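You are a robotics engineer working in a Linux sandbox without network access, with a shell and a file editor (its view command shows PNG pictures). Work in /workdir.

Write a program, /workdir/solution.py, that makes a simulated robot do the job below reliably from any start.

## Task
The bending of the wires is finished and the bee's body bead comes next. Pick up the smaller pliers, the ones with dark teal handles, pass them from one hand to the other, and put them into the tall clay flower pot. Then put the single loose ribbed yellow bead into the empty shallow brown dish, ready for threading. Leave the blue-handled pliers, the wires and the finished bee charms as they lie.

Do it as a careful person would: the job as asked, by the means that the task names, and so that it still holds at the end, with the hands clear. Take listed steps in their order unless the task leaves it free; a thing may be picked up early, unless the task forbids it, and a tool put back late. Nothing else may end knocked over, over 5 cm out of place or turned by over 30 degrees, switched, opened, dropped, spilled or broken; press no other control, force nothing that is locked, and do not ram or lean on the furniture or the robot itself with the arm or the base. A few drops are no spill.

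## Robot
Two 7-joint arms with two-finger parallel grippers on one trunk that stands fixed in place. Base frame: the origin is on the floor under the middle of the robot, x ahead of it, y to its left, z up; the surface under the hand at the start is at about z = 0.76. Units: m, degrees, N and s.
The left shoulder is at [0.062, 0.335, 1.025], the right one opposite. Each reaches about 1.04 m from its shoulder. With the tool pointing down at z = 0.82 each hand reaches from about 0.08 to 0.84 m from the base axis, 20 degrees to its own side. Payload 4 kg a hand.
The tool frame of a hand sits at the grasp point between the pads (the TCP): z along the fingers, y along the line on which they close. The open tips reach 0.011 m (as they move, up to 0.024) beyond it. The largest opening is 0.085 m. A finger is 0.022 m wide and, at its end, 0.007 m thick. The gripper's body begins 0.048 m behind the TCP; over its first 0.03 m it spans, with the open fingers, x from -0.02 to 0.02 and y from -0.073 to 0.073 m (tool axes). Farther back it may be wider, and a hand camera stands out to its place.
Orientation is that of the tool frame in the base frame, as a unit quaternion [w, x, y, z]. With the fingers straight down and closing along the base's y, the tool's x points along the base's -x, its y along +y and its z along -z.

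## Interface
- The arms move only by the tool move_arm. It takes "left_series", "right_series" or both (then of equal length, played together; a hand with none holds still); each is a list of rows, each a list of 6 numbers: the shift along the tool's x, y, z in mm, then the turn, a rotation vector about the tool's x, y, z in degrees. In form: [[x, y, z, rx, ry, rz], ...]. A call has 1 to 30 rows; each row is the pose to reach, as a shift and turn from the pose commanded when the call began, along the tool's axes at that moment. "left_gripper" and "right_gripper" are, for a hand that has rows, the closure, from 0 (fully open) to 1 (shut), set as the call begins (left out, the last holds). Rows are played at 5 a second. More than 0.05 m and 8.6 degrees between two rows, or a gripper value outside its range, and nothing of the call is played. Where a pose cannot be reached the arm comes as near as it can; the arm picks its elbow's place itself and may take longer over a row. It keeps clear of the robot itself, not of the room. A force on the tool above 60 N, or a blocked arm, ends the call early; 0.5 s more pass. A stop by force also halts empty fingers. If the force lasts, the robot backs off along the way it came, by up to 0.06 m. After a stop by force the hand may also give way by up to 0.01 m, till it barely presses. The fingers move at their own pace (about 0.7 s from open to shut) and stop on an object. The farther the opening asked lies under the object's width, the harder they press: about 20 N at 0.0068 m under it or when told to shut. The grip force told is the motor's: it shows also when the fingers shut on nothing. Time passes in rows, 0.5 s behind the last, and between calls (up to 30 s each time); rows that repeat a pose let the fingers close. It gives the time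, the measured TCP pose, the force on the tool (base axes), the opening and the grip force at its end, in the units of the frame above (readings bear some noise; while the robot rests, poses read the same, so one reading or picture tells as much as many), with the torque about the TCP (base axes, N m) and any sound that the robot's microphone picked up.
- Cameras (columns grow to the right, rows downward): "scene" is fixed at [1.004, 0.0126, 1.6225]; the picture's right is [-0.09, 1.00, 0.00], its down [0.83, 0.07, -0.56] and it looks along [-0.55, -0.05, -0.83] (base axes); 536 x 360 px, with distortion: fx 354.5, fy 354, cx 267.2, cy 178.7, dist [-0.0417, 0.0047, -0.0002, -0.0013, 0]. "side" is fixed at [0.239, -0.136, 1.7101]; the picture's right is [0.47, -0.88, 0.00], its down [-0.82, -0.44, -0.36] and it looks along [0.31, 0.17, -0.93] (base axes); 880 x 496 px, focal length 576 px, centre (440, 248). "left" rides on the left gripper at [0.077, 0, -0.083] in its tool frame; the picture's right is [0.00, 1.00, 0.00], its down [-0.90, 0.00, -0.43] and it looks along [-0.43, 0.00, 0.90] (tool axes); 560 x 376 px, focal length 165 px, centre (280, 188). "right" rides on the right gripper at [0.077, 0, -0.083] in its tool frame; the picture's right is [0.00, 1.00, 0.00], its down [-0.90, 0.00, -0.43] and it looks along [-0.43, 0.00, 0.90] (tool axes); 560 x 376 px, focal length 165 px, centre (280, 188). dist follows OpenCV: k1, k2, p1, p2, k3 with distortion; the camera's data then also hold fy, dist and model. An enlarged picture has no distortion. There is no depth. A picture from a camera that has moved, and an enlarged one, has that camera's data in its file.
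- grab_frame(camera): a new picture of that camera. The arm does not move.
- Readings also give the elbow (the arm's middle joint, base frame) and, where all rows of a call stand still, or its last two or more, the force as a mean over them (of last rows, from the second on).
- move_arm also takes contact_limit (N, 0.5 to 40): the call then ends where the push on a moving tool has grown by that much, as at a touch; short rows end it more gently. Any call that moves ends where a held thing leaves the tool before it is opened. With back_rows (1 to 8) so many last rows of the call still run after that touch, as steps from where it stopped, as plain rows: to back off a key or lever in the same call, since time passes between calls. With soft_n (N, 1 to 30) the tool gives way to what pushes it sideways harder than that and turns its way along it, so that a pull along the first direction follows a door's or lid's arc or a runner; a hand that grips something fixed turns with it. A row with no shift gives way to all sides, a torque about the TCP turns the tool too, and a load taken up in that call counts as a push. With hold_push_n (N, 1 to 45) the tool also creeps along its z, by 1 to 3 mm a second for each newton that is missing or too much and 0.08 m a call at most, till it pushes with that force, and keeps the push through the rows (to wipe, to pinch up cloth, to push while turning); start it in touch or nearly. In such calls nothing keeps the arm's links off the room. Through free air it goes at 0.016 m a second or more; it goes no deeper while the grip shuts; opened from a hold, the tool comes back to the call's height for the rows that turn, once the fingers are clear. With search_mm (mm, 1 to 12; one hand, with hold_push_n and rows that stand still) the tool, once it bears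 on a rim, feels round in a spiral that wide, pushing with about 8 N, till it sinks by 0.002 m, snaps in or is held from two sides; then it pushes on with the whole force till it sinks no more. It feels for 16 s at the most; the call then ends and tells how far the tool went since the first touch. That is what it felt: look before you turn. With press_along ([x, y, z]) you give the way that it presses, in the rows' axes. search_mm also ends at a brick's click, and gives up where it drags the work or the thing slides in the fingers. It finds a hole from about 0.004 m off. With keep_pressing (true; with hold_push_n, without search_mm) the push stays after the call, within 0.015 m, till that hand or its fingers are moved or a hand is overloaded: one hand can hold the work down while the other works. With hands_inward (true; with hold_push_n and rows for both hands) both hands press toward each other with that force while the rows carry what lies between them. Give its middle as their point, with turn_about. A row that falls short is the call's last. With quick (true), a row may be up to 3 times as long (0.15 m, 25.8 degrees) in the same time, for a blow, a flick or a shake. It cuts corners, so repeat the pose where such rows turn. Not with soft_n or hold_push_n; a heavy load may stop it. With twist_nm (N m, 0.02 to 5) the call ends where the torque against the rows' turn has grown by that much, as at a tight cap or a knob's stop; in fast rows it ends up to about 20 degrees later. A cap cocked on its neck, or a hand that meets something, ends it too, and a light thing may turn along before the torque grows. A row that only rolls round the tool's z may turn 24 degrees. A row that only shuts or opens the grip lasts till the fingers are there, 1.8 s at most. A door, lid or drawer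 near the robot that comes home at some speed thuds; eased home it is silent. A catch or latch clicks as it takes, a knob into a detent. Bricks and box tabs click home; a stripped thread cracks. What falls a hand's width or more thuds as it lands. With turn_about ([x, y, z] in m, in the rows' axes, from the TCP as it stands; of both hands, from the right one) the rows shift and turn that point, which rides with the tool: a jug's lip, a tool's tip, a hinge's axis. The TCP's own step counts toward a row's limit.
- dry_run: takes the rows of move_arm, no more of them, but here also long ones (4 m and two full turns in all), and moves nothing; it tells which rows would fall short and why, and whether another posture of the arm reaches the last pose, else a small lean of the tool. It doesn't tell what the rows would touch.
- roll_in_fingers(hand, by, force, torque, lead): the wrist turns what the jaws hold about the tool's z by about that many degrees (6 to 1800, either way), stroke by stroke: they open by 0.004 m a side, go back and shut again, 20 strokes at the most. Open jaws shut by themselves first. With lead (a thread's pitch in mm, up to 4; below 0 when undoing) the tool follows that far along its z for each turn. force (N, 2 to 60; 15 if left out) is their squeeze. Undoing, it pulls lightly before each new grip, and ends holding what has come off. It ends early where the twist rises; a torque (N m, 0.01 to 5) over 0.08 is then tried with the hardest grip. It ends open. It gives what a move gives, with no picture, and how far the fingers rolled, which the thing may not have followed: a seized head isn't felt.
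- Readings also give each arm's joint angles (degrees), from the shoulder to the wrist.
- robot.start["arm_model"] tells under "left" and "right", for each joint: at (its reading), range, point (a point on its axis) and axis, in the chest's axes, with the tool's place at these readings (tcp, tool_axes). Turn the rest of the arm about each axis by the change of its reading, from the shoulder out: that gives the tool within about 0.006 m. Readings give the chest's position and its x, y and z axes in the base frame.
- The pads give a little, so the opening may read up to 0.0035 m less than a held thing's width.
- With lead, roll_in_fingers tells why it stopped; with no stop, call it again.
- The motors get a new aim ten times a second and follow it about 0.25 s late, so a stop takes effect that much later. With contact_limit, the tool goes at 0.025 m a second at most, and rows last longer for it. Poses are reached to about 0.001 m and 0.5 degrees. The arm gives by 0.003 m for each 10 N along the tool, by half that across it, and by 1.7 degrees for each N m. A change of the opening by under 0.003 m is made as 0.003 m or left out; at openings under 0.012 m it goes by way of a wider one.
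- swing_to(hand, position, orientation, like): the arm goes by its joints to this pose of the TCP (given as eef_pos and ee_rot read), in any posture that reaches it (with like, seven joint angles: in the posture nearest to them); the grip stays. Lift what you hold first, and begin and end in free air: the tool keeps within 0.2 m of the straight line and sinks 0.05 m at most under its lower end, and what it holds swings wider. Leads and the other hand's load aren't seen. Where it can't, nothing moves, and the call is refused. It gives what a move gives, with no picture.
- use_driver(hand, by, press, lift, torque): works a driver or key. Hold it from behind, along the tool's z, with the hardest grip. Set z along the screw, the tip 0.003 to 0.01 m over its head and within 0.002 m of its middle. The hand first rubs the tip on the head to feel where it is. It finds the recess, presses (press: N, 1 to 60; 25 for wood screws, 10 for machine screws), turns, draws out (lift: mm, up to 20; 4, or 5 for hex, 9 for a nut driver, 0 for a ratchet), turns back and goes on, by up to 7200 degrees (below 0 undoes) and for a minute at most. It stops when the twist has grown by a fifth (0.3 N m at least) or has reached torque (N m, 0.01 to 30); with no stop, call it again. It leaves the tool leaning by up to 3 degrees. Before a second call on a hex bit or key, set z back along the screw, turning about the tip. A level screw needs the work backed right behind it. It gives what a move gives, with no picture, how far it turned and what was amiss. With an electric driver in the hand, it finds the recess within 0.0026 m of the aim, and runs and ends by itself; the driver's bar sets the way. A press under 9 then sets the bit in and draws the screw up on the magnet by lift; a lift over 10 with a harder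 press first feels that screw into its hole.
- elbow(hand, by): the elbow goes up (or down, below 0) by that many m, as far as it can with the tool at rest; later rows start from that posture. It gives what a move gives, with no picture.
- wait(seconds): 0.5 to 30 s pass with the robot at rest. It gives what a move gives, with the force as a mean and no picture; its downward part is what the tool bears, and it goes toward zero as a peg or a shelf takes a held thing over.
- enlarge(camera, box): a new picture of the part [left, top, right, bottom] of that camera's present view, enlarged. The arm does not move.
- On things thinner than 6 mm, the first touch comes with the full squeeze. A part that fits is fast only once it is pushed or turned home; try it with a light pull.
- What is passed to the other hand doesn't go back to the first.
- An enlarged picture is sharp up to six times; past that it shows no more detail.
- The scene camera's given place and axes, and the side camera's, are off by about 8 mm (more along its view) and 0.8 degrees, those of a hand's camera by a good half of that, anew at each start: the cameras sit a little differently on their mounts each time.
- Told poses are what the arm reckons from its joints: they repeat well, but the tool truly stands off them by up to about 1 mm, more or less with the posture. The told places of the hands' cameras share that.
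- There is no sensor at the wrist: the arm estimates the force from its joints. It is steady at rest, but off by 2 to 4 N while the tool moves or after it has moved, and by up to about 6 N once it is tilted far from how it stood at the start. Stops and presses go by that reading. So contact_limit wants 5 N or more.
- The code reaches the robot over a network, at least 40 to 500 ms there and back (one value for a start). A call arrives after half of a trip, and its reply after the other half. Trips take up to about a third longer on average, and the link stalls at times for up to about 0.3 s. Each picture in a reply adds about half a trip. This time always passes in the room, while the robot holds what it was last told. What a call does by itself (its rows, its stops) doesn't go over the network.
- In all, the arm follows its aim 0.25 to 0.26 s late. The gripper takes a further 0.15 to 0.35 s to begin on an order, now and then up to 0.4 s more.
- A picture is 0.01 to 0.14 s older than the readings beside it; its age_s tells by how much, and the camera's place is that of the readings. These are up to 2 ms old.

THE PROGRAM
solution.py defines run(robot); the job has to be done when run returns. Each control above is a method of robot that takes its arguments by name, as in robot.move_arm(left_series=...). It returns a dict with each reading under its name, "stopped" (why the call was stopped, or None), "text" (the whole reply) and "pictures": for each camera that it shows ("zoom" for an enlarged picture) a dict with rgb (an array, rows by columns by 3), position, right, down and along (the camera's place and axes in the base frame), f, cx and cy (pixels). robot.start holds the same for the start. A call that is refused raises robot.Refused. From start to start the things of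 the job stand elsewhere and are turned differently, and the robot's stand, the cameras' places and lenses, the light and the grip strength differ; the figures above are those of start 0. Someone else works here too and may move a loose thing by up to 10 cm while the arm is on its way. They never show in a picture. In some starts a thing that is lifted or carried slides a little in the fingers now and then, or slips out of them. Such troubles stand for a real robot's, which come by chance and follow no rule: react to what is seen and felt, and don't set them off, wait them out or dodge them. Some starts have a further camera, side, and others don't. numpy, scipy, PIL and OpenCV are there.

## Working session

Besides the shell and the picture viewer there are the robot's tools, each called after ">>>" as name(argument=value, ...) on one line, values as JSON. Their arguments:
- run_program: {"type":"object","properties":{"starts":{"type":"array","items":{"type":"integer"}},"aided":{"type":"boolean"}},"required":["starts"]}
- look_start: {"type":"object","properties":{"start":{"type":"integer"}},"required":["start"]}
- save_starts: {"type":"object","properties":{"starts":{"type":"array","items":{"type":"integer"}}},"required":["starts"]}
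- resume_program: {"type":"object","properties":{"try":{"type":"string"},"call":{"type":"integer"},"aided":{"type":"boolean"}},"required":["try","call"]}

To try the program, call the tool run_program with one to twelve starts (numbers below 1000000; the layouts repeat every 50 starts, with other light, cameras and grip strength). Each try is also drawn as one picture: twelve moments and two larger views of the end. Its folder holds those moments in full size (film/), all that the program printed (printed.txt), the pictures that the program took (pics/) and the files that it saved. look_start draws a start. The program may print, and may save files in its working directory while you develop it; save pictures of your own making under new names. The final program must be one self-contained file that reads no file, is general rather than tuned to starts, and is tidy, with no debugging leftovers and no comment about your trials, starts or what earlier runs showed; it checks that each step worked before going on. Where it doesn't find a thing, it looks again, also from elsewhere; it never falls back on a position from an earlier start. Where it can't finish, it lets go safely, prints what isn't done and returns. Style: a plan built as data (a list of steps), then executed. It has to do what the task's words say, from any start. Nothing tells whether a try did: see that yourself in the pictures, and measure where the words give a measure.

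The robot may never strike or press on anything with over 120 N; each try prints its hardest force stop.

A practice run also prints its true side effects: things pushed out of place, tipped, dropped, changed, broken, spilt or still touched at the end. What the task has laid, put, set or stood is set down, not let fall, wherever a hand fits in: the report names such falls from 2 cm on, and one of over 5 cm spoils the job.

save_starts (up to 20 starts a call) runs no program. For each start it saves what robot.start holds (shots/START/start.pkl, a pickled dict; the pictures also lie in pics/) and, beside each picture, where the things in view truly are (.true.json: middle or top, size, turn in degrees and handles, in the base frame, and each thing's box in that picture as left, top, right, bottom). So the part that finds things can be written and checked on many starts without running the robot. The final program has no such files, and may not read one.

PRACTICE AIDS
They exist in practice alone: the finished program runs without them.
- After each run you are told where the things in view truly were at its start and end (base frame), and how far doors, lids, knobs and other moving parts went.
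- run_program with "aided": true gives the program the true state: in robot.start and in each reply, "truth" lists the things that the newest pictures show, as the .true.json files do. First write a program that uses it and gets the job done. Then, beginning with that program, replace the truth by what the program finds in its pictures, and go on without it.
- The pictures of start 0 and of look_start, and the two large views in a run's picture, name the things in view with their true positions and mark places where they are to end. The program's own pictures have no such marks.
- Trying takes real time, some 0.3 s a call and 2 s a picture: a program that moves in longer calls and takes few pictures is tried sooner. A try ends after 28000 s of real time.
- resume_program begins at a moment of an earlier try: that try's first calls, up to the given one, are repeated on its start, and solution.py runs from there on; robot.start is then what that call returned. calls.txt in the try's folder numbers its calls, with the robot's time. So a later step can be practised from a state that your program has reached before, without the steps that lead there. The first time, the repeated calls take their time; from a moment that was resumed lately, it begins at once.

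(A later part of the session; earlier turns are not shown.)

>>> run_program(starts=[3000,3104,3255,3312,3463,3515,3667,3718,3870,3921,4073,4124])

```text
start 3000: the program ran to its end; ended at 142 s after 62 calls; force stops 0; side effects: none; picture: runs/028_start3000/film.png
truly, at the start (base frame, m): round nose pliers middle [0.714, -0.126, 0.764], turned -131.0 degrees; clay plant pot middle [0.56, 0.066, 0.816], turned 176.0 degrees; ribbed bead middle [0.81, -0.057, 0.766], turned -143.0 degrees; bead dish middle [0.51, -0.166, 0.771], turned 108.0 degrees
truly, at the end (base frame, m): round nose pliers middle [0.555, 0.075, 0.82], turned -91.0 degrees; clay plant pot middle [0.56, 0.066, 0.816], turned 176.0 degrees; ribbed bead middle [0.513, -0.174, 0.77], turned -97.0 degrees; bead dish middle [0.51, -0.166, 0.771], turned 108.0 degrees; rubber stamp middle [0.555, -0.572, 0.799], turned -10.0 degrees; order card middle [0.45, -0.568, 0.76], turned -2.0 degrees; ink pad middle [0.525, -0.685, 0.768], turned -90.0 degrees; pair of wings middle [0.686, 0.574, 0.765], turned -87.0 degrees; bee charm middle [0.726, -0.469, 0.765], turned -42.0 degrees; wing dish middle [0.705, 0.575, 0.771], turned -90.0 degrees; pair of wings middle [0.705, 0.577, 0.765], turned -94.0 degrees; bee charm middle [0.719, -0.327, 0.765], turned -55.0 degrees; pair of wings middle [0.724, 0.575, 0.765], turned -84.0 degrees; pliers handle middle [0.584, 0.069, 0.833], turned to 22.6 degrees (shut 0.0, open 23.0)
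truly, parts that move: pliers handle turns from 0 (shut) to 23 (open) degrees: 22.6 at the start, 22.6 to 22.6 on the way, 22.6 at the end; pliers handle turns from 0 (shut) to 34 (open) degrees: 0 at the start, 0 to 0 on the way, 0 at the end; stock drawer slides from 0 (shut) to 320 (open) mm: 0 at the start, 0 to 0 on the way, 0 at the end; pliers handle turns from 0 (shut) to 23 (open) degrees: -0 at the start, -0 to -0 on the way, -0 at the end; pliers handle turns from 0 (shut) to 23 (open) degrees: -0 at the start, -0 to -0 on the way, -0 at the end; pliers handle turns from 0 (shut) to 23 (open) degrees: -0 at the start, -0 to -0 on the way, -0 at the end; pliers handle turns from 0 (shut) to 23 (open) degrees: -0 at the start, -0 to -0 on the way, -0 at the end; pliers handle turns from 0 (shut) to 23 (open) degrees: 22.6 at the start, 22.6 to 22.6 on the way, 22.6 at the end
All steps are done.

start 3104: the program ran to its end; ended at 125 s after 61 calls; force stops 0; side effects: none; picture: runs/028_start3104/film.png
truly, at the start (base frame, m): round nose pliers middle [0.729, -0.085, 0.764], turned 86.0 degrees; clay plant pot middle [0.573, 0.1, 0.816], turned -6.0 degrees; ribbed bead middle [0.742, 0.02, 0.766], turned -41.0 degrees; bead dish middle [0.558, -0.243, 0.771], turned -68.0 degrees
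truly, at the end (base frame, m): round nose pliers middle [0.573, 0.115, 0.823], turned -89.0 degrees; clay plant pot middle [0.573, 0.1, 0.816], turned -6.0 degrees; ribbed bead middle [0.558, -0.243, 0.77], turned -49.0 degrees; bead dish middle [0.558, -0.243, 0.771], turned -68.0 degrees; vise jaw middle [0.429, 0.72, 0.824], slid to 0.01 (shut 0.0, open 0.03); order card middle [0.5, -0.668, 0.76], turned -2.0 degrees; rubber stamp middle [0.605, -0.672, 0.799], turned -10.0 degrees; vise crank middle [0.378, 0.72, 0.792], turned to 900.0 degrees (shut 0.0, open 2690.0); pliers handle middle [0.6, 0.106, 0.837], turned to 22.6 degrees (shut 0.0, open 23.0); pair of wings middle [0.736, 0.474, 0.765], turned -87.0 degrees; wing dish middle [0.755, 0.475, 0.771], turned -90.0 degrees; pair of wings middle [0.755, 0.477, 0.765], turned -94.0 degrees; pair of wings middle [0.774, 0.475, 0.765], turned -84.0 degrees
truly, parts that move: vise jaw slides from 0 (shut) to 30 (open) mm: 10 at the start, 10 to 10 on the way, 10 at the end; vise crank turns from 0 (shut) to 2690 (open) degrees: 900 at the start, 900 to 900 on the way, 900 at the end; pliers handle turns from 0 (shut) to 23 (open) degrees: 22.6 at the start, 22.6 to 22.6 on the way, 22.6 at the end; pliers handle turns from 0 (shut) to 34 (open) degrees: 0 at the start, 0 to 0 on the way, 0 at the end; pliers handle turns from 0 (shut) to 23 (open) degrees: -0 at the start, -0 to -0 on the way, -0 at the end; pliers handle turns from 0 (shut) to 23 (open) degrees: -0 at the start, -0 to -0 on the way, -0 at the end; pliers handle turns from 0 (shut) to 23 (open) degrees: -0 at the start, -0 to -0 on the way, -0 at the end; pliers handle turns from 0 (shut) to 23 (open) degrees: 22.6 at the start, 22.6 to 22.6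 on the way, 22.6 at the end
All steps are done.

start 3255: the program ran to its end; ended at 138 s after 67 calls; force stops 0; side effects: none; picture: runs/028_start3255/film.png
truly, at the start (base frame, m): round nose pliers middle [0.806, -0.127, 0.764], turned 159.0 degrees; clay plant pot middle [0.713, 0.182, 0.816], turned 38.0 degrees; ribbed bead middle [0.764, -0.216, 0.766], turned 101.0 degrees; bead dish middle [0.543, 0.06, 0.771], turned -103.0 degrees
truly, at the end (base frame, m): round nose pliers middle [0.705, 0.189, 0.82], turned -79.0 degrees; clay plant pot middle [0.713, 0.182, 0.816], turned 38.0 degrees; ribbed bead middle [0.541, 0.054, 0.77], turned -142.0 degrees; bead dish middle [0.543, 0.06, 0.771], turned -103.0 degrees; order card middle [0.55, -0.618, 0.76], turned -2.0 degrees; rubber stamp middle [0.655, -0.622, 0.799], turned -10.0 degrees; vise jaw middle [0.479, 0.77, 0.824], slid to 0.01 (shut 0.0, open 0.03); pliers handle middle [0.735, 0.19, 0.831], turned to 22.6 degrees (shut 0.0, open 23.0); vise crank middle [0.428, 0.77, 0.792], turned to 900.0 degrees (shut 0.0, open 2690.0)
truly, parts that move: vise jaw slides from 0 (shut) to 30 (open) mm: 10 at the start, 10 to 10 on the way, 10 at the end; vise crank turns from 0 (shut) to 2690 (open) degrees: 900 at the start, 900 to 900 on the way, 900 at the end; pliers handle turns from 0 (shut) to 23 (open) degrees: 22.6 at the start, 22.6 to 22.6 on the way, 22.6 at the end; pliers handle turns from 0 (shut) to 34 (open) degrees: 0 at the start, 0 to 0 on the way, 0 at the end; stock drawer slides from 0 (shut) to 320 (open) mm: 0 at the start, 0 to 0 on the way, 0 at the end; pliers handle turns from 0 (shut) to 23 (open) degrees: 22.6 at the start,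 22.6 to 22.6 on the way, 22.6 at the end; pliers handle turns from 0 (shut) to 23 (open) degrees: 22.6 at the start, 22.6 to 22.6 on the way, 22.6 at the end; pliers handle turns from 0 (shut) to 23 (open) degrees: 22.6 at the start, 22.6 to 22.6 on the way, 22.6 at the end
pick up the teal pliers: the teal pliers did not stay in place
All steps are done.

start 3312: the program ran to its end; ended at 154 s after 72 calls; force stops 0; side effects: none; picture: runs/028_start3312/film.png
truly, at the start (base frame, m): round nose pliers middle [0.915, -0.123, 0.764], turned -18.0 degrees; clay plant pot middle [0.568, -0.006, 0.816], turned 125.0 degrees; ribbed bead middle [0.78, 0.018, 0.766], turned 7.0 degrees; bead dish middle [0.573, -0.24, 0.771], turned -151.0 degrees
truly, at the end (base frame, m): round nose pliers middle [0.562, 0.009, 0.823], turned -79.0 degrees; clay plant pot middle [0.568, -0.006, 0.816], turned 125.0 degrees; ribbed bead middle [0.57, -0.238, 0.77], turned -49.0 degrees; bead dish middle [0.573, -0.24, 0.771], turned -151.0 degrees; order card middle [0.55, -0.618, 0.76], turned -2.0 degrees; rubber stamp middle [0.655, -0.622, 0.799], turned -10.0 degrees
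truly, parts that move: pliers handle turns from 0 (shut) to 23 (open) degrees: 22.6 at the start, 22.6 to 22.6 on the way, 22.6 at the end; pliers handle turns from 0 (shut) to 34 (open) degrees: 0 at the start, 0 to 0 on the way, 0 at the end; scale tare button slides from 0 (shut) to 2 (open) mm: -0 at the start, -0 to -0 on the way, -0 at the end; pliers handle turns from 0 (shut) to 23 (open) degrees: 22.6 at the start, -0 to 22.6 on the way, 22.6 at the end; stock drawer slides from 0 (shut) to 320 (open) mm: 0 at the start, 0 to 0 on the way, 0 at the end; pliers handle turns from 0 (shut) to 23 (open) degrees: -0 at the start, -0 to -0 on the way, -0 at the end; pliers handle turns from 0 (shut) to 23 (open) degrees: -0 at the start, -0 to -0 on the way, -0 at the end; pliers handle turns from 0 (shut) to 23 (open) degrees: 22.6 at the start, 22.6 to 22.6 on the way, 22.6 at the end
All steps are done.

start 3463: the program ran to its end; ended at 131 s after 65 calls; force stops 0; side effects: none; picture: runs/028_start3463/film.png
truly, at the start (base frame, m): round nose pliers middle [0.792, -0.183, 0.764], turned 123.0 degrees; clay plant pot middle [0.326, 0.161, 0.816], turned 92.0 degrees; ribbed bead middle [0.714, -0.07, 0.766], turned -68.0 degrees; bead dish middle [0.486, -0.192, 0.771], turned 150.0 degrees; long nose pliers middle [0.671, 0.023, 0.765], turned -20.0 degrees; pliers handle middle [0.666, 0.046, 0.765], turned to 0.0 degrees (shut 0.0, open 34.0)
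truly, at the end (base frame, m): round nose pliers middle [0.319, 0.154, 0.82], turned 70.0 degrees; clay plant pot middle [0.326, 0.161, 0.816], turned 92.0 degrees; ribbed bead middle [0.487, -0.191, 0.77], turned -159.0 degrees; bead dish middle [0.486, -0.192, 0.771], turned 150.0 degrees; pair of wings middle [0.536, 0.524, 0.765], turned -87.0 degrees; bee charm middle [0.569, -0.377, 0.765], turned -55.0 degrees; wing dish middle [0.555, 0.525, 0.771], turned -90.0 degrees; pair of wings middle [0.555, 0.527, 0.765], turned -94.0 degrees; bee charm middle [0.576, -0.519, 0.765], turned -42.0 degrees; pair of wings middle [0.574, 0.525, 0.765], turned -84.0 degrees; rubber stamp middle [0.405, -0.622, 0.799], turned -10.0 degrees; pliers handle middle [0.348, 0.15, 0.833], turned to 22.6 degrees (shut 0.0, open 23.0); round bead middle [0.677, -0.471, 0.77], turned -80.0 degrees; round bead middle [0.671, -0.495, 0.77], turned -21.0 degrees; amber bead middle [0.695, -0.382, 0.77], turned -78.0 degrees; round bead middle [0.692, -0.487, 0.77], turned -39.0 degrees
truly, parts that move: pliers handle turns from 0 (shut) to 34 (open) degrees: 0 at the start, 0 to 0 on the way, 0 at the end; punch lever turns from 0 (shut) to 24 (open) degrees: -0 at the start, -0 to -0 on the way, -0 at the end; punch drawer slides from 0 (shut) to 50 (open) mm: 0 at the start, 0 to 0 on the way, 0 at the end; pliers handle turns from 0 (shut) to 23 (open) degrees: 22.6 at the start, 22.6 to 22.6 on the way, 22.6 at the end; scale tare button slides from 0 (shut) to 2 (open) mm: -0 at the start, -0 to -0 on the way, -0 at the end; pliers handle turns from 0 (shut) to 34 (open) degrees: 0 at the start, 0 to 0 on the way, 0 at the end; pliers handle turns from 0 (shut) to 23 (open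) degrees: -0 at the start, -0 to -0 on the way, -0 at the end; pliers handle turns from 0 (shut) to 23 (open) degrees: -0 at the start, -0 to -0 on the way, -0 at the end
All steps are done.

start 3515: the program ran to its end; ended at 121 s after 62 calls; force stops 0; side effects: none; picture: runs/028_start3515/film.png
truly, at the start (base frame, m): round nose pliers middle [0.701, -0.152, 0.764], turned -75.0 degrees; clay plant pot middle [0.558, 0.114, 0.816], turned 12.0 degrees; ribbed bead middle [0.736, -0.018, 0.766], turned -119.0 degrees; bead dish middle [0.546, -0.089, 0.771], turned 7.0 degrees; pliers handle middle [0.73, -0.137, 0.764], turned to 22.6 degrees (shut 0.0, open 23.0)
truly, at the end (base frame, m): round nose pliers middle [0.553, 0.122, 0.82], turned -78.0 degrees; clay plant pot middle [0.558, 0.114, 0.816], turned 12.0 degrees; ribbed bead middle [0.543, -0.087, 0.77], turned -151.0 degrees; bead dish middle [0.546, -0.089, 0.771], turned 7.0 degrees; rubber stamp middle [0.555, -0.572, 0.799], turned -10.0 degrees; order card middle [0.45, -0.568, 0.76], turned -2.0 degrees; pliers handle middle [0.582, 0.122, 0.833], turned to 22.6 degrees (shut 0.0, open 23.0); ink pad middle [0.525, -0.685, 0.768], turned -90.0 degrees; pair of wings middle [0.686, 0.574, 0.765], turned -87.0 degrees; bee charm middle [0.726, -0.469, 0.765], turned -42.0 degrees; wing dish middle [0.705, 0.575, 0.771], turned -90.0 degrees; pair of wings middle [0.705, 0.577, 0.765], turned -94.0 degrees; bee charm middle [0.719, -0.327, 0.765], turned -55.0 degrees; pair of wings middle [0.724, 0.575, 0.765], turned -84.0 degrees
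truly, parts that move: pliers handle turns from 0 (shut) to 23 (open) degrees: 22.6 at the start, -0 to 22.6 on the way, 22.6 at the end; pliers handle turns from 0 (shut) to 23 (open) degrees: 22.6 at the start, 22.6 to 22.6 on the way, 22.6 at the end; pliers handle turns from 0 (shut) to 34 (open) degrees: 0 at the start, 0 to 0 on the way, 0 at the end; stock drawer slides from 0 (shut) to 320 (open) mm: 0 at the start, 0 to 0 on the way, 0 at the end; pliers handle turns from 0 (shut) to 23 (open) degrees: -0 at the start, -0 to -0 on the way, -0 at the end; pliers handle turns from 0 (shut) to 23 (open) degrees: -0 at the start, -0 to -0 on the way, -0 at the end; pliers handle turns from 0 (shut) to 23 (open) degrees: -0 at the start, -0 to -0 on the way, -0 at the end; pliers handle turns from 0 (shut) to 23 (open) degrees: 22.6 at the start, 22.6 to 22.6 on the way, 22.6 at the end
All steps are done.

start 3667: the program ran to its end; ended at 126 s after 59 calls; force stops 0; side effects: none; picture: runs/028_start3667/film.png
truly, at the start (base frame, m): round nose pliers middle [0.762, -0.115, 0.764], turned -98.0 degrees; clay plant pot middle [0.444, 0.266, 0.816], turned 174.0 degrees; ribbed bead middle [0.679, 0.001, 0.766], turned -143.0 degrees; bead dish middle [0.467, -0.108, 0.771], turned -45.0 degrees
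truly, at the end (base frame, m): round nose pliers middle [0.44, 0.275, 0.82], turned -86.0 degrees; clay plant pot middle [0.444, 0.266, 0.816], turned 174.0 degrees; ribbed bead middle [0.468, -0.106, 0.77], turned 132.0 degrees; bead dish middle [0.467, -0.108, 0.771], turned -45.0 degrees; pliers handle middle [0.469, 0.271, 0.834], turned to 22.6 degrees (shut 0.0, open 23.0); rubber stamp middle [0.555, -0.572, 0.799], turned -10.0 degrees; order card middle [0.45, -0.568, 0.76], turned -2.0 degrees; ink pad middle [0.525, -0.685, 0.768], turned -90.0 degrees; pair of wings middle [0.686, 0.574, 0.765], turned -87.0 degrees; bee charm middle [0.726, -0.469, 0.765], turned -42.0 degrees; wing dish middle [0.705, 0.575, 0.771], turned -90.0 degrees; pair of wings middle [0.705, 0.577, 0.765], turned -94.0 degrees; bee charm middle [0.719, -0.327, 0.765], turned -55.0 degrees; pair of wings middle [0.724, 0.575, 0.765], turned -84.0 degrees
truly, parts that move: pliers handle turns from 0 (shut) to 23 (open) degrees: 22.6 at the start, 22.6 to 22.6 on the way, 22.6 at the end; pliers handle turns from 0 (shut) to 34 (open) degrees: 0 at the start, 0 to 0 on the way, 0 at the end; pliers handle turns from 0 (shut) to 23 (open) degrees: -0 at the start, -0 to -0 on the way, -0 at the end; pliers handle turns from 0 (shut) to 23 (open) degrees: -0 at the start, -0 to -0 on the way, -0 at the end; pliers handle turns from 0 (shut) to 23 (open) degrees: -0 at the start, -0 to -0 on the way, -0 at the end; pliers handle turns from 0 (shut) to 23 (open) degrees: -0 at the start, -0 to -0 on the way, -0 at the end; pliers handle turns from 0 (shut) to 23 (open) degrees: 22.6 at the start, 22.6 to 22.6 on the way, 22.6 at the end; stock drawer slides from 0 (shut) to 320 (open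) mm: 0 at the start, 0 to 0 on the way, 0 at the end
All steps are done.

start 3718: the program ran to its end; ended at 156 s after 73 calls; force stops 0; side effects: none; picture: runs/028_start3718/film.png
truly, at the start (base frame, m): round nose pliers middle [0.922, -0.167, 0.764], turned -7.0 degrees; clay plant pot middle [0.541, 0.279, 0.816], turned 61.0 degrees; ribbed bead middle [0.747, -0.076, 0.766], turned 61.0 degrees; bead dish middle [0.551, -0.011, 0.771], turned -147.0 degrees
truly, at the end (base frame, m): round nose pliers middle [0.539, 0.293, 0.823], turned -81.0 degrees; clay plant pot middle [0.541, 0.279, 0.816], turned 61.0 degrees; ribbed bead middle [0.552, -0.014, 0.77], turned 34.0 degrees; bead dish middle [0.551, -0.011, 0.771], turned -147.0 degrees; pliers handle middle [0.567, 0.288, 0.837], turned to 22.6 degrees (shut 0.0, open 23.0); order card middle [0.55, -0.618, 0.76], turned -2.0 degrees; rubber stamp middle [0.655, -0.622, 0.799], turned -10.0 degrees; vise jaw middle [0.479, 0.77, 0.824], slid to 0.01 (shut 0.0, open 0.03); vise crank middle [0.428, 0.77, 0.792], turned to 900.0 degrees (shut 0.0, open 2690.0)
truly, parts that move: vise jaw slides from 0 (shut) to 30 (open) mm: 10 at the start, 10 to 10 on the way, 10 at the end; vise crank turns from 0 (shut) to 2690 (open) degrees: 900 at the start, 900 to 900 on the way, 900 at the end; pliers handle turns from 0 (shut) to 23 (open) degrees: 22.6 at the start, 22.6 to 22.6 on the way, 22.6 at the end; pliers handle turns from 0 (shut) to 34 (open) degrees: 0 at the start, 0 to 0 on the way, 0 at the end; scale tare button slides from 0 (shut) to 2 (open) mm: -0 at the start, -0 to -0 on the way, -0 at the end; pliers handle turns from 0 (shut) to 23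 (open) degrees: 22.6 at the start, 22.6 to 22.6 on the way, 22.6 at the end; pliers handle turns from 0 (shut) to 23 (open) degrees: 22.6 at the start, 22.6 to 22.6 on the way, 22.6 at the end; stock drawer slides from 0 (shut) to 320 (open) mm: 0 at the start, 0 to 0 on the way, 0 at the end
All steps are done.

start 3870: the program ran to its end; ended at 153 s after 67 calls; force stops 0; side effects: none; picture: runs/028_start3870/film.png
truly, at the start (base frame, m): round nose pliers middle [0.846, -0.23, 0.764], turned -68.0 degrees; clay plant pot middle [0.606, 0.075, 0.816], turned -102.0 degrees; ribbed bead middle [0.752, -0.198, 0.766], turned 26.0 degrees; bead dish middle [0.549, -0.375, 0.771], turned 158.0 degrees; long nose pliers middle [0.871, -0.027, 0.765], turned -20.0 degrees; pliers handle middle [0.866, -0.004, 0.765], turned to 0.0 degrees (shut 0.0, open 34.0)
truly, at the end (base frame, m): round nose pliers middle [0.603, 0.091, 0.824], turned -74.0 degrees; clay plant pot middle [0.606, 0.075, 0.816], turned -102.0 degrees; ribbed bead middle [0.55, -0.376, 0.77], turned -5.0 degrees; bead dish middle [0.549, -0.375, 0.771], turned 158.0 degrees; order card middle [0.5, -0.668, 0.76], turned -2.0 degrees; rubber stamp middle [0.605, -0.672, 0.799], turned -10.0 degrees; pair of wings middle [0.736, 0.474, 0.765], turned -87.0 degrees; wing dish middle [0.755, 0.475, 0.771], turned -90.0 degrees; pair of wings middle [0.755, 0.477, 0.765], turned -94.0 degrees; pliers handle middle [0.632, 0.089, 0.837], turned to 22.6 degrees (shut 0.0, open 23.0); pair of wings middle [0.774, 0.475, 0.765], turned -84.0 degrees
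truly, parts that move: pliers handle turns from 0 (shut) to 34 (open) degrees: 0 at the start, 0 to 0 on the way, 0 at the end; pliers handle turns from 0 (shut) to 23 (open) degrees: 22.6 at the start, 22.6 to 22.6 on the way, 22.6 at the end; pliers handle turns from 0 (shut) to 34 (open) degrees: 0 at the start, 0 to 0 on the way, 0 at the end; pliers handle turns from 0 (shut) to 23 (open) degrees: 22.6 at the start, 22.6 to 22.6 on the way, 22.6 at the end; pliers handle turns from 0 (shut) to 23 (open) degrees: 22.6 at the start, 22.6 to 22.6 on the way, 22.6 at the end; pliers handle turns from 0 (shut) to 23 (open) degrees: 22.6 at the start, -0 to 22.6 on the way, 22.6 at the end; pliers handle turns from 0 (shut) to 23 (open) degrees: -0 at the start, -0 to -0 on the way, -0 at the end; stock drawer slides from 0 (shut) to 320 (open) mm: 0 at the start, 0 to 0 on the way, 0 at the end
pick up the teal pliers: the teal pliers did not stay in place
All steps are done.

start 3921: the program ran to its end; ended at 149 s after 75 calls; force stops 0; side effects: none; picture: runs/028_start3921/film.png
truly, at the start (base frame, m): round nose pliers middle [0.845, -0.182, 0.764], turned 9.0 degrees; clay plant pot middle [0.5, 0.281, 0.816], turned -98.0 degrees; ribbed bead middle [0.662, -0.018, 0.766], turned -91.0 degrees; bead dish middle [0.47, 0.105, 0.771], turned -134.0 degrees; order card middle [0.45, -0.618, 0.76], turned -2.0 degrees; rubber stamp middle [0.555, -0.622, 0.799], turned -10.0 degrees; ink pad middle [0.525, -0.735, 0.768], turned -90.0 degrees
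truly, at the end (base frame, m): round nose pliers middle [0.517, 0.286, 0.822], turned -108.0 degrees; clay plant pot middle [0.5, 0.281, 0.816], turned -98.0 degrees; ribbed bead middle [0.468, 0.107, 0.77], turned -153.0 degrees; bead dish middle [0.47, 0.105, 0.771], turned -134.0 degrees; pliers handle middle [0.487, 0.295, 0.831], turned to 22.6 degrees (shut 0.0, open 23.0); rubber stamp middle [0.555, -0.622, 0.799], turned -10.0 degrees; order card middle [0.45, -0.618, 0.76], turned -2.0 degrees; pair of wings middle [0.686, 0.524, 0.765], turned -87.0 degrees; wing dish middle [0.705, 0.525, 0.771], turned -90.0 degrees; pair of wings middle [0.705, 0.527, 0.765], turned -94.0 degrees; bee charm middle [0.719, -0.377, 0.765], turned -55.0 degrees; pair of wings middle [0.724, 0.525, 0.765], turned -84.0 degrees; bee charm middle [0.726, -0.519, 0.765], turned -42.0 degrees; vise jaw middle [0.379, 0.77, 0.824], slid to 0.01 (shut 0.0, open 0.03); ink pad middle [0.525, -0.735, 0.768], turned -90.0 degrees
truly, parts that move: vise jaw slides from 0 (shut) to 30 (open) mm: 10 at the start, 10 to 10 on the way, 10 at the end; pliers handle turns from 0 (shut) to 23 (open) degrees: 22.6 at the start, 22.6 to 22.6 on the way, 22.6 at the end; pliers handle turns from 0 (shut) to 34 (open) degrees: 0 at the start, 0 to 0 on the way, 0 at the end; scale tare button slides from 0 (shut) to 2 (open) mm: -0 at the start, -0 to -0 on the way, -0 at the end; pliers handle turns from 0 (shut) to 23 (open) degrees: -0 at the start, -0 to -0 on the way, -0 at the end; pliers handle turns from 0 (shut) to 23 (open) degrees: 22.6 at the start, 22.6 to 22.6 on the way, 22.6 at the end; pliers handle turns from 0 (shut) to 23 (open) degrees: 22.6 at the start, 22.6 to 22.6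 on the way, 22.6 at the end; stock drawer slides from 0 (shut) to 320 (open) mm: 0 at the start, 0 to 0 on the way, 0 at the end
pass the pliers to the other hand: it slipped out of the right hand
All steps are done.

start 4073: the program ran to its end; ended at 145 s after 75 calls; force stops 0; side effects: none; picture: runs/028_start4073/film.png
truly, at the start (base frame, m): round nose pliers middle [0.863, -0.206, 0.764], turned -32.0 degrees; clay plant pot middle [0.654, 0.171, 0.816], turned -96.0 degrees; ribbed bead middle [0.867, -0.119, 0.766], turned 110.0 degrees; bead dish middle [0.655, -0.016, 0.771], turned 157.0 degrees
truly, at the end (base frame, m): round nose pliers middle [0.648, 0.18, 0.82], turned -89.0 degrees; clay plant pot middle [0.654, 0.171, 0.816], turned -96.0 degrees; ribbed bead middle [0.665, -0.011, 0.77], turned 118.0 degrees; bead dish middle [0.655, -0.016, 0.771], turned 157.0 degrees; order card middle [0.55, -0.618, 0.76], turned -2.0 degrees; rubber stamp middle [0.655, -0.622, 0.799], turned -10.0 degrees; pliers handle middle [0.677, 0.175, 0.832], turned to 22.6 degrees (shut 0.0, open 23.0); vise jaw middle [0.479, 0.77, 0.824], slid to 0.01 (shut 0.0, open 0.03); vise crank middle [0.428, 0.77, 0.792], turned to 900.0 degrees (shut 0.0, open 2690.0)
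truly, parts that move: vise jaw slides from 0 (shut) to 30 (open) mm: 10 at the start, 10 to 10 on the way, 10 at the end; vise crank turns from 0 (shut) to 2690 (open) degrees: 900 at the start, 900 to 900 on the way, 900 at the end; pliers handle turns from 0 (shut) to 23 (open) degrees: 22.6 at the start, -0 to 22.6 on the way, 22.6 at the end; pliers handle turns from 0 (shut) to 23 (open) degrees: 22.6 at the start, 22.6 to 22.6 on the way, 22.6 at the end; pliers handle turns from 0 (shut) to 34 (open) degrees: 0 at the start, 0 to 0 on the way, 0 at the end; pliers handle turns from 0 (shut) to 23 (open) degrees: 22.6 at the start, 22.6 to 22.6 on the way, 22.6 at the end; pliers handle turns from 0 (shut) to 23 (open) degrees: 22.6 at the start, 22.6 to 22.6 on the way, 22.6 at the end; stock drawer slides from 0 (shut) to 320 (open) mm: 0 at the start, 0 to 0 on the way, 0 at the end
All steps are done.

start 4124: the program ran to its end; ended at 194 s after 81 calls; force stops 0; side effects: none; picture: runs/028_start4124/film.png
truly, at the start (base frame, m): round nose pliers middle [0.806, -0.217, 0.764], turned 169.0 degrees; clay plant pot middle [0.683, 0.043, 0.816], turned -133.0 degrees; ribbed bead middle [0.89, -0.089, 0.766], turned 105.0 degrees; bead dish middle [0.594, -0.144, 0.771], turned 73.0 degrees
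truly, at the end (base frame, m): round nose pliers middle [0.681, 0.056, 0.823], turned -85.0 degrees; clay plant pot middle [0.683, 0.043, 0.816], turned -132.0 degrees; ribbed bead middle [0.589, -0.145, 0.77], turned 113.0 degrees; bead dish middle [0.594, -0.144, 0.771], turned 73.0 degrees; order card middle [0.55, -0.618, 0.76], turned -2.0 degrees; rubber stamp middle [0.655, -0.622, 0.799], turned -10.0 degrees; vise jaw middle [0.479, 0.77, 0.824], slid to 0.01 (shut 0.0, open 0.03); vise crank middle [0.428, 0.77, 0.792], turned to 900.0 degrees (shut 0.0, open 2690.0)
truly, parts that move: vise jaw slides from 0 (shut) to 30 (open) mm: 10 at the start, 10 to 10 on the way, 10 at the end; vise crank turns from 0 (shut) to 2690 (open) degrees: 900 at the start, 900 to 900 on the way, 900 at the end; pliers handle turns from 0 (shut) to 23 (open) degrees: 22.6 at the start, 22.6 to 22.6 on the way, 22.6 at the end; pliers handle turns from 0 (shut) to 34 (open) degrees: 0 at the start, 0 to 0 on the way, 0 at the end; pliers handle turns from 0 (shut) to 23 (open) degrees: 22.6 at the start, -0 to 22.6 on the way, 22.6 at the end; stock drawer slides from 0 (shut) to 320 (open) mm: 0 at the start, 0 to 0 on the way, 0 at the end; pliers handle turns from 0 (shut) to 23 (open) degrees: 22.6 at the start, 22.6 to 22.6 on the way, 22.6 at the end; pliers handle turns from 0 (shut) to 23 (open) degrees: 22.6 at the start, 22.6 to 22.6 on the way, 22.6 at the end
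pick up the teal pliers: the teal pliers did not stay in place
All steps are done.
```

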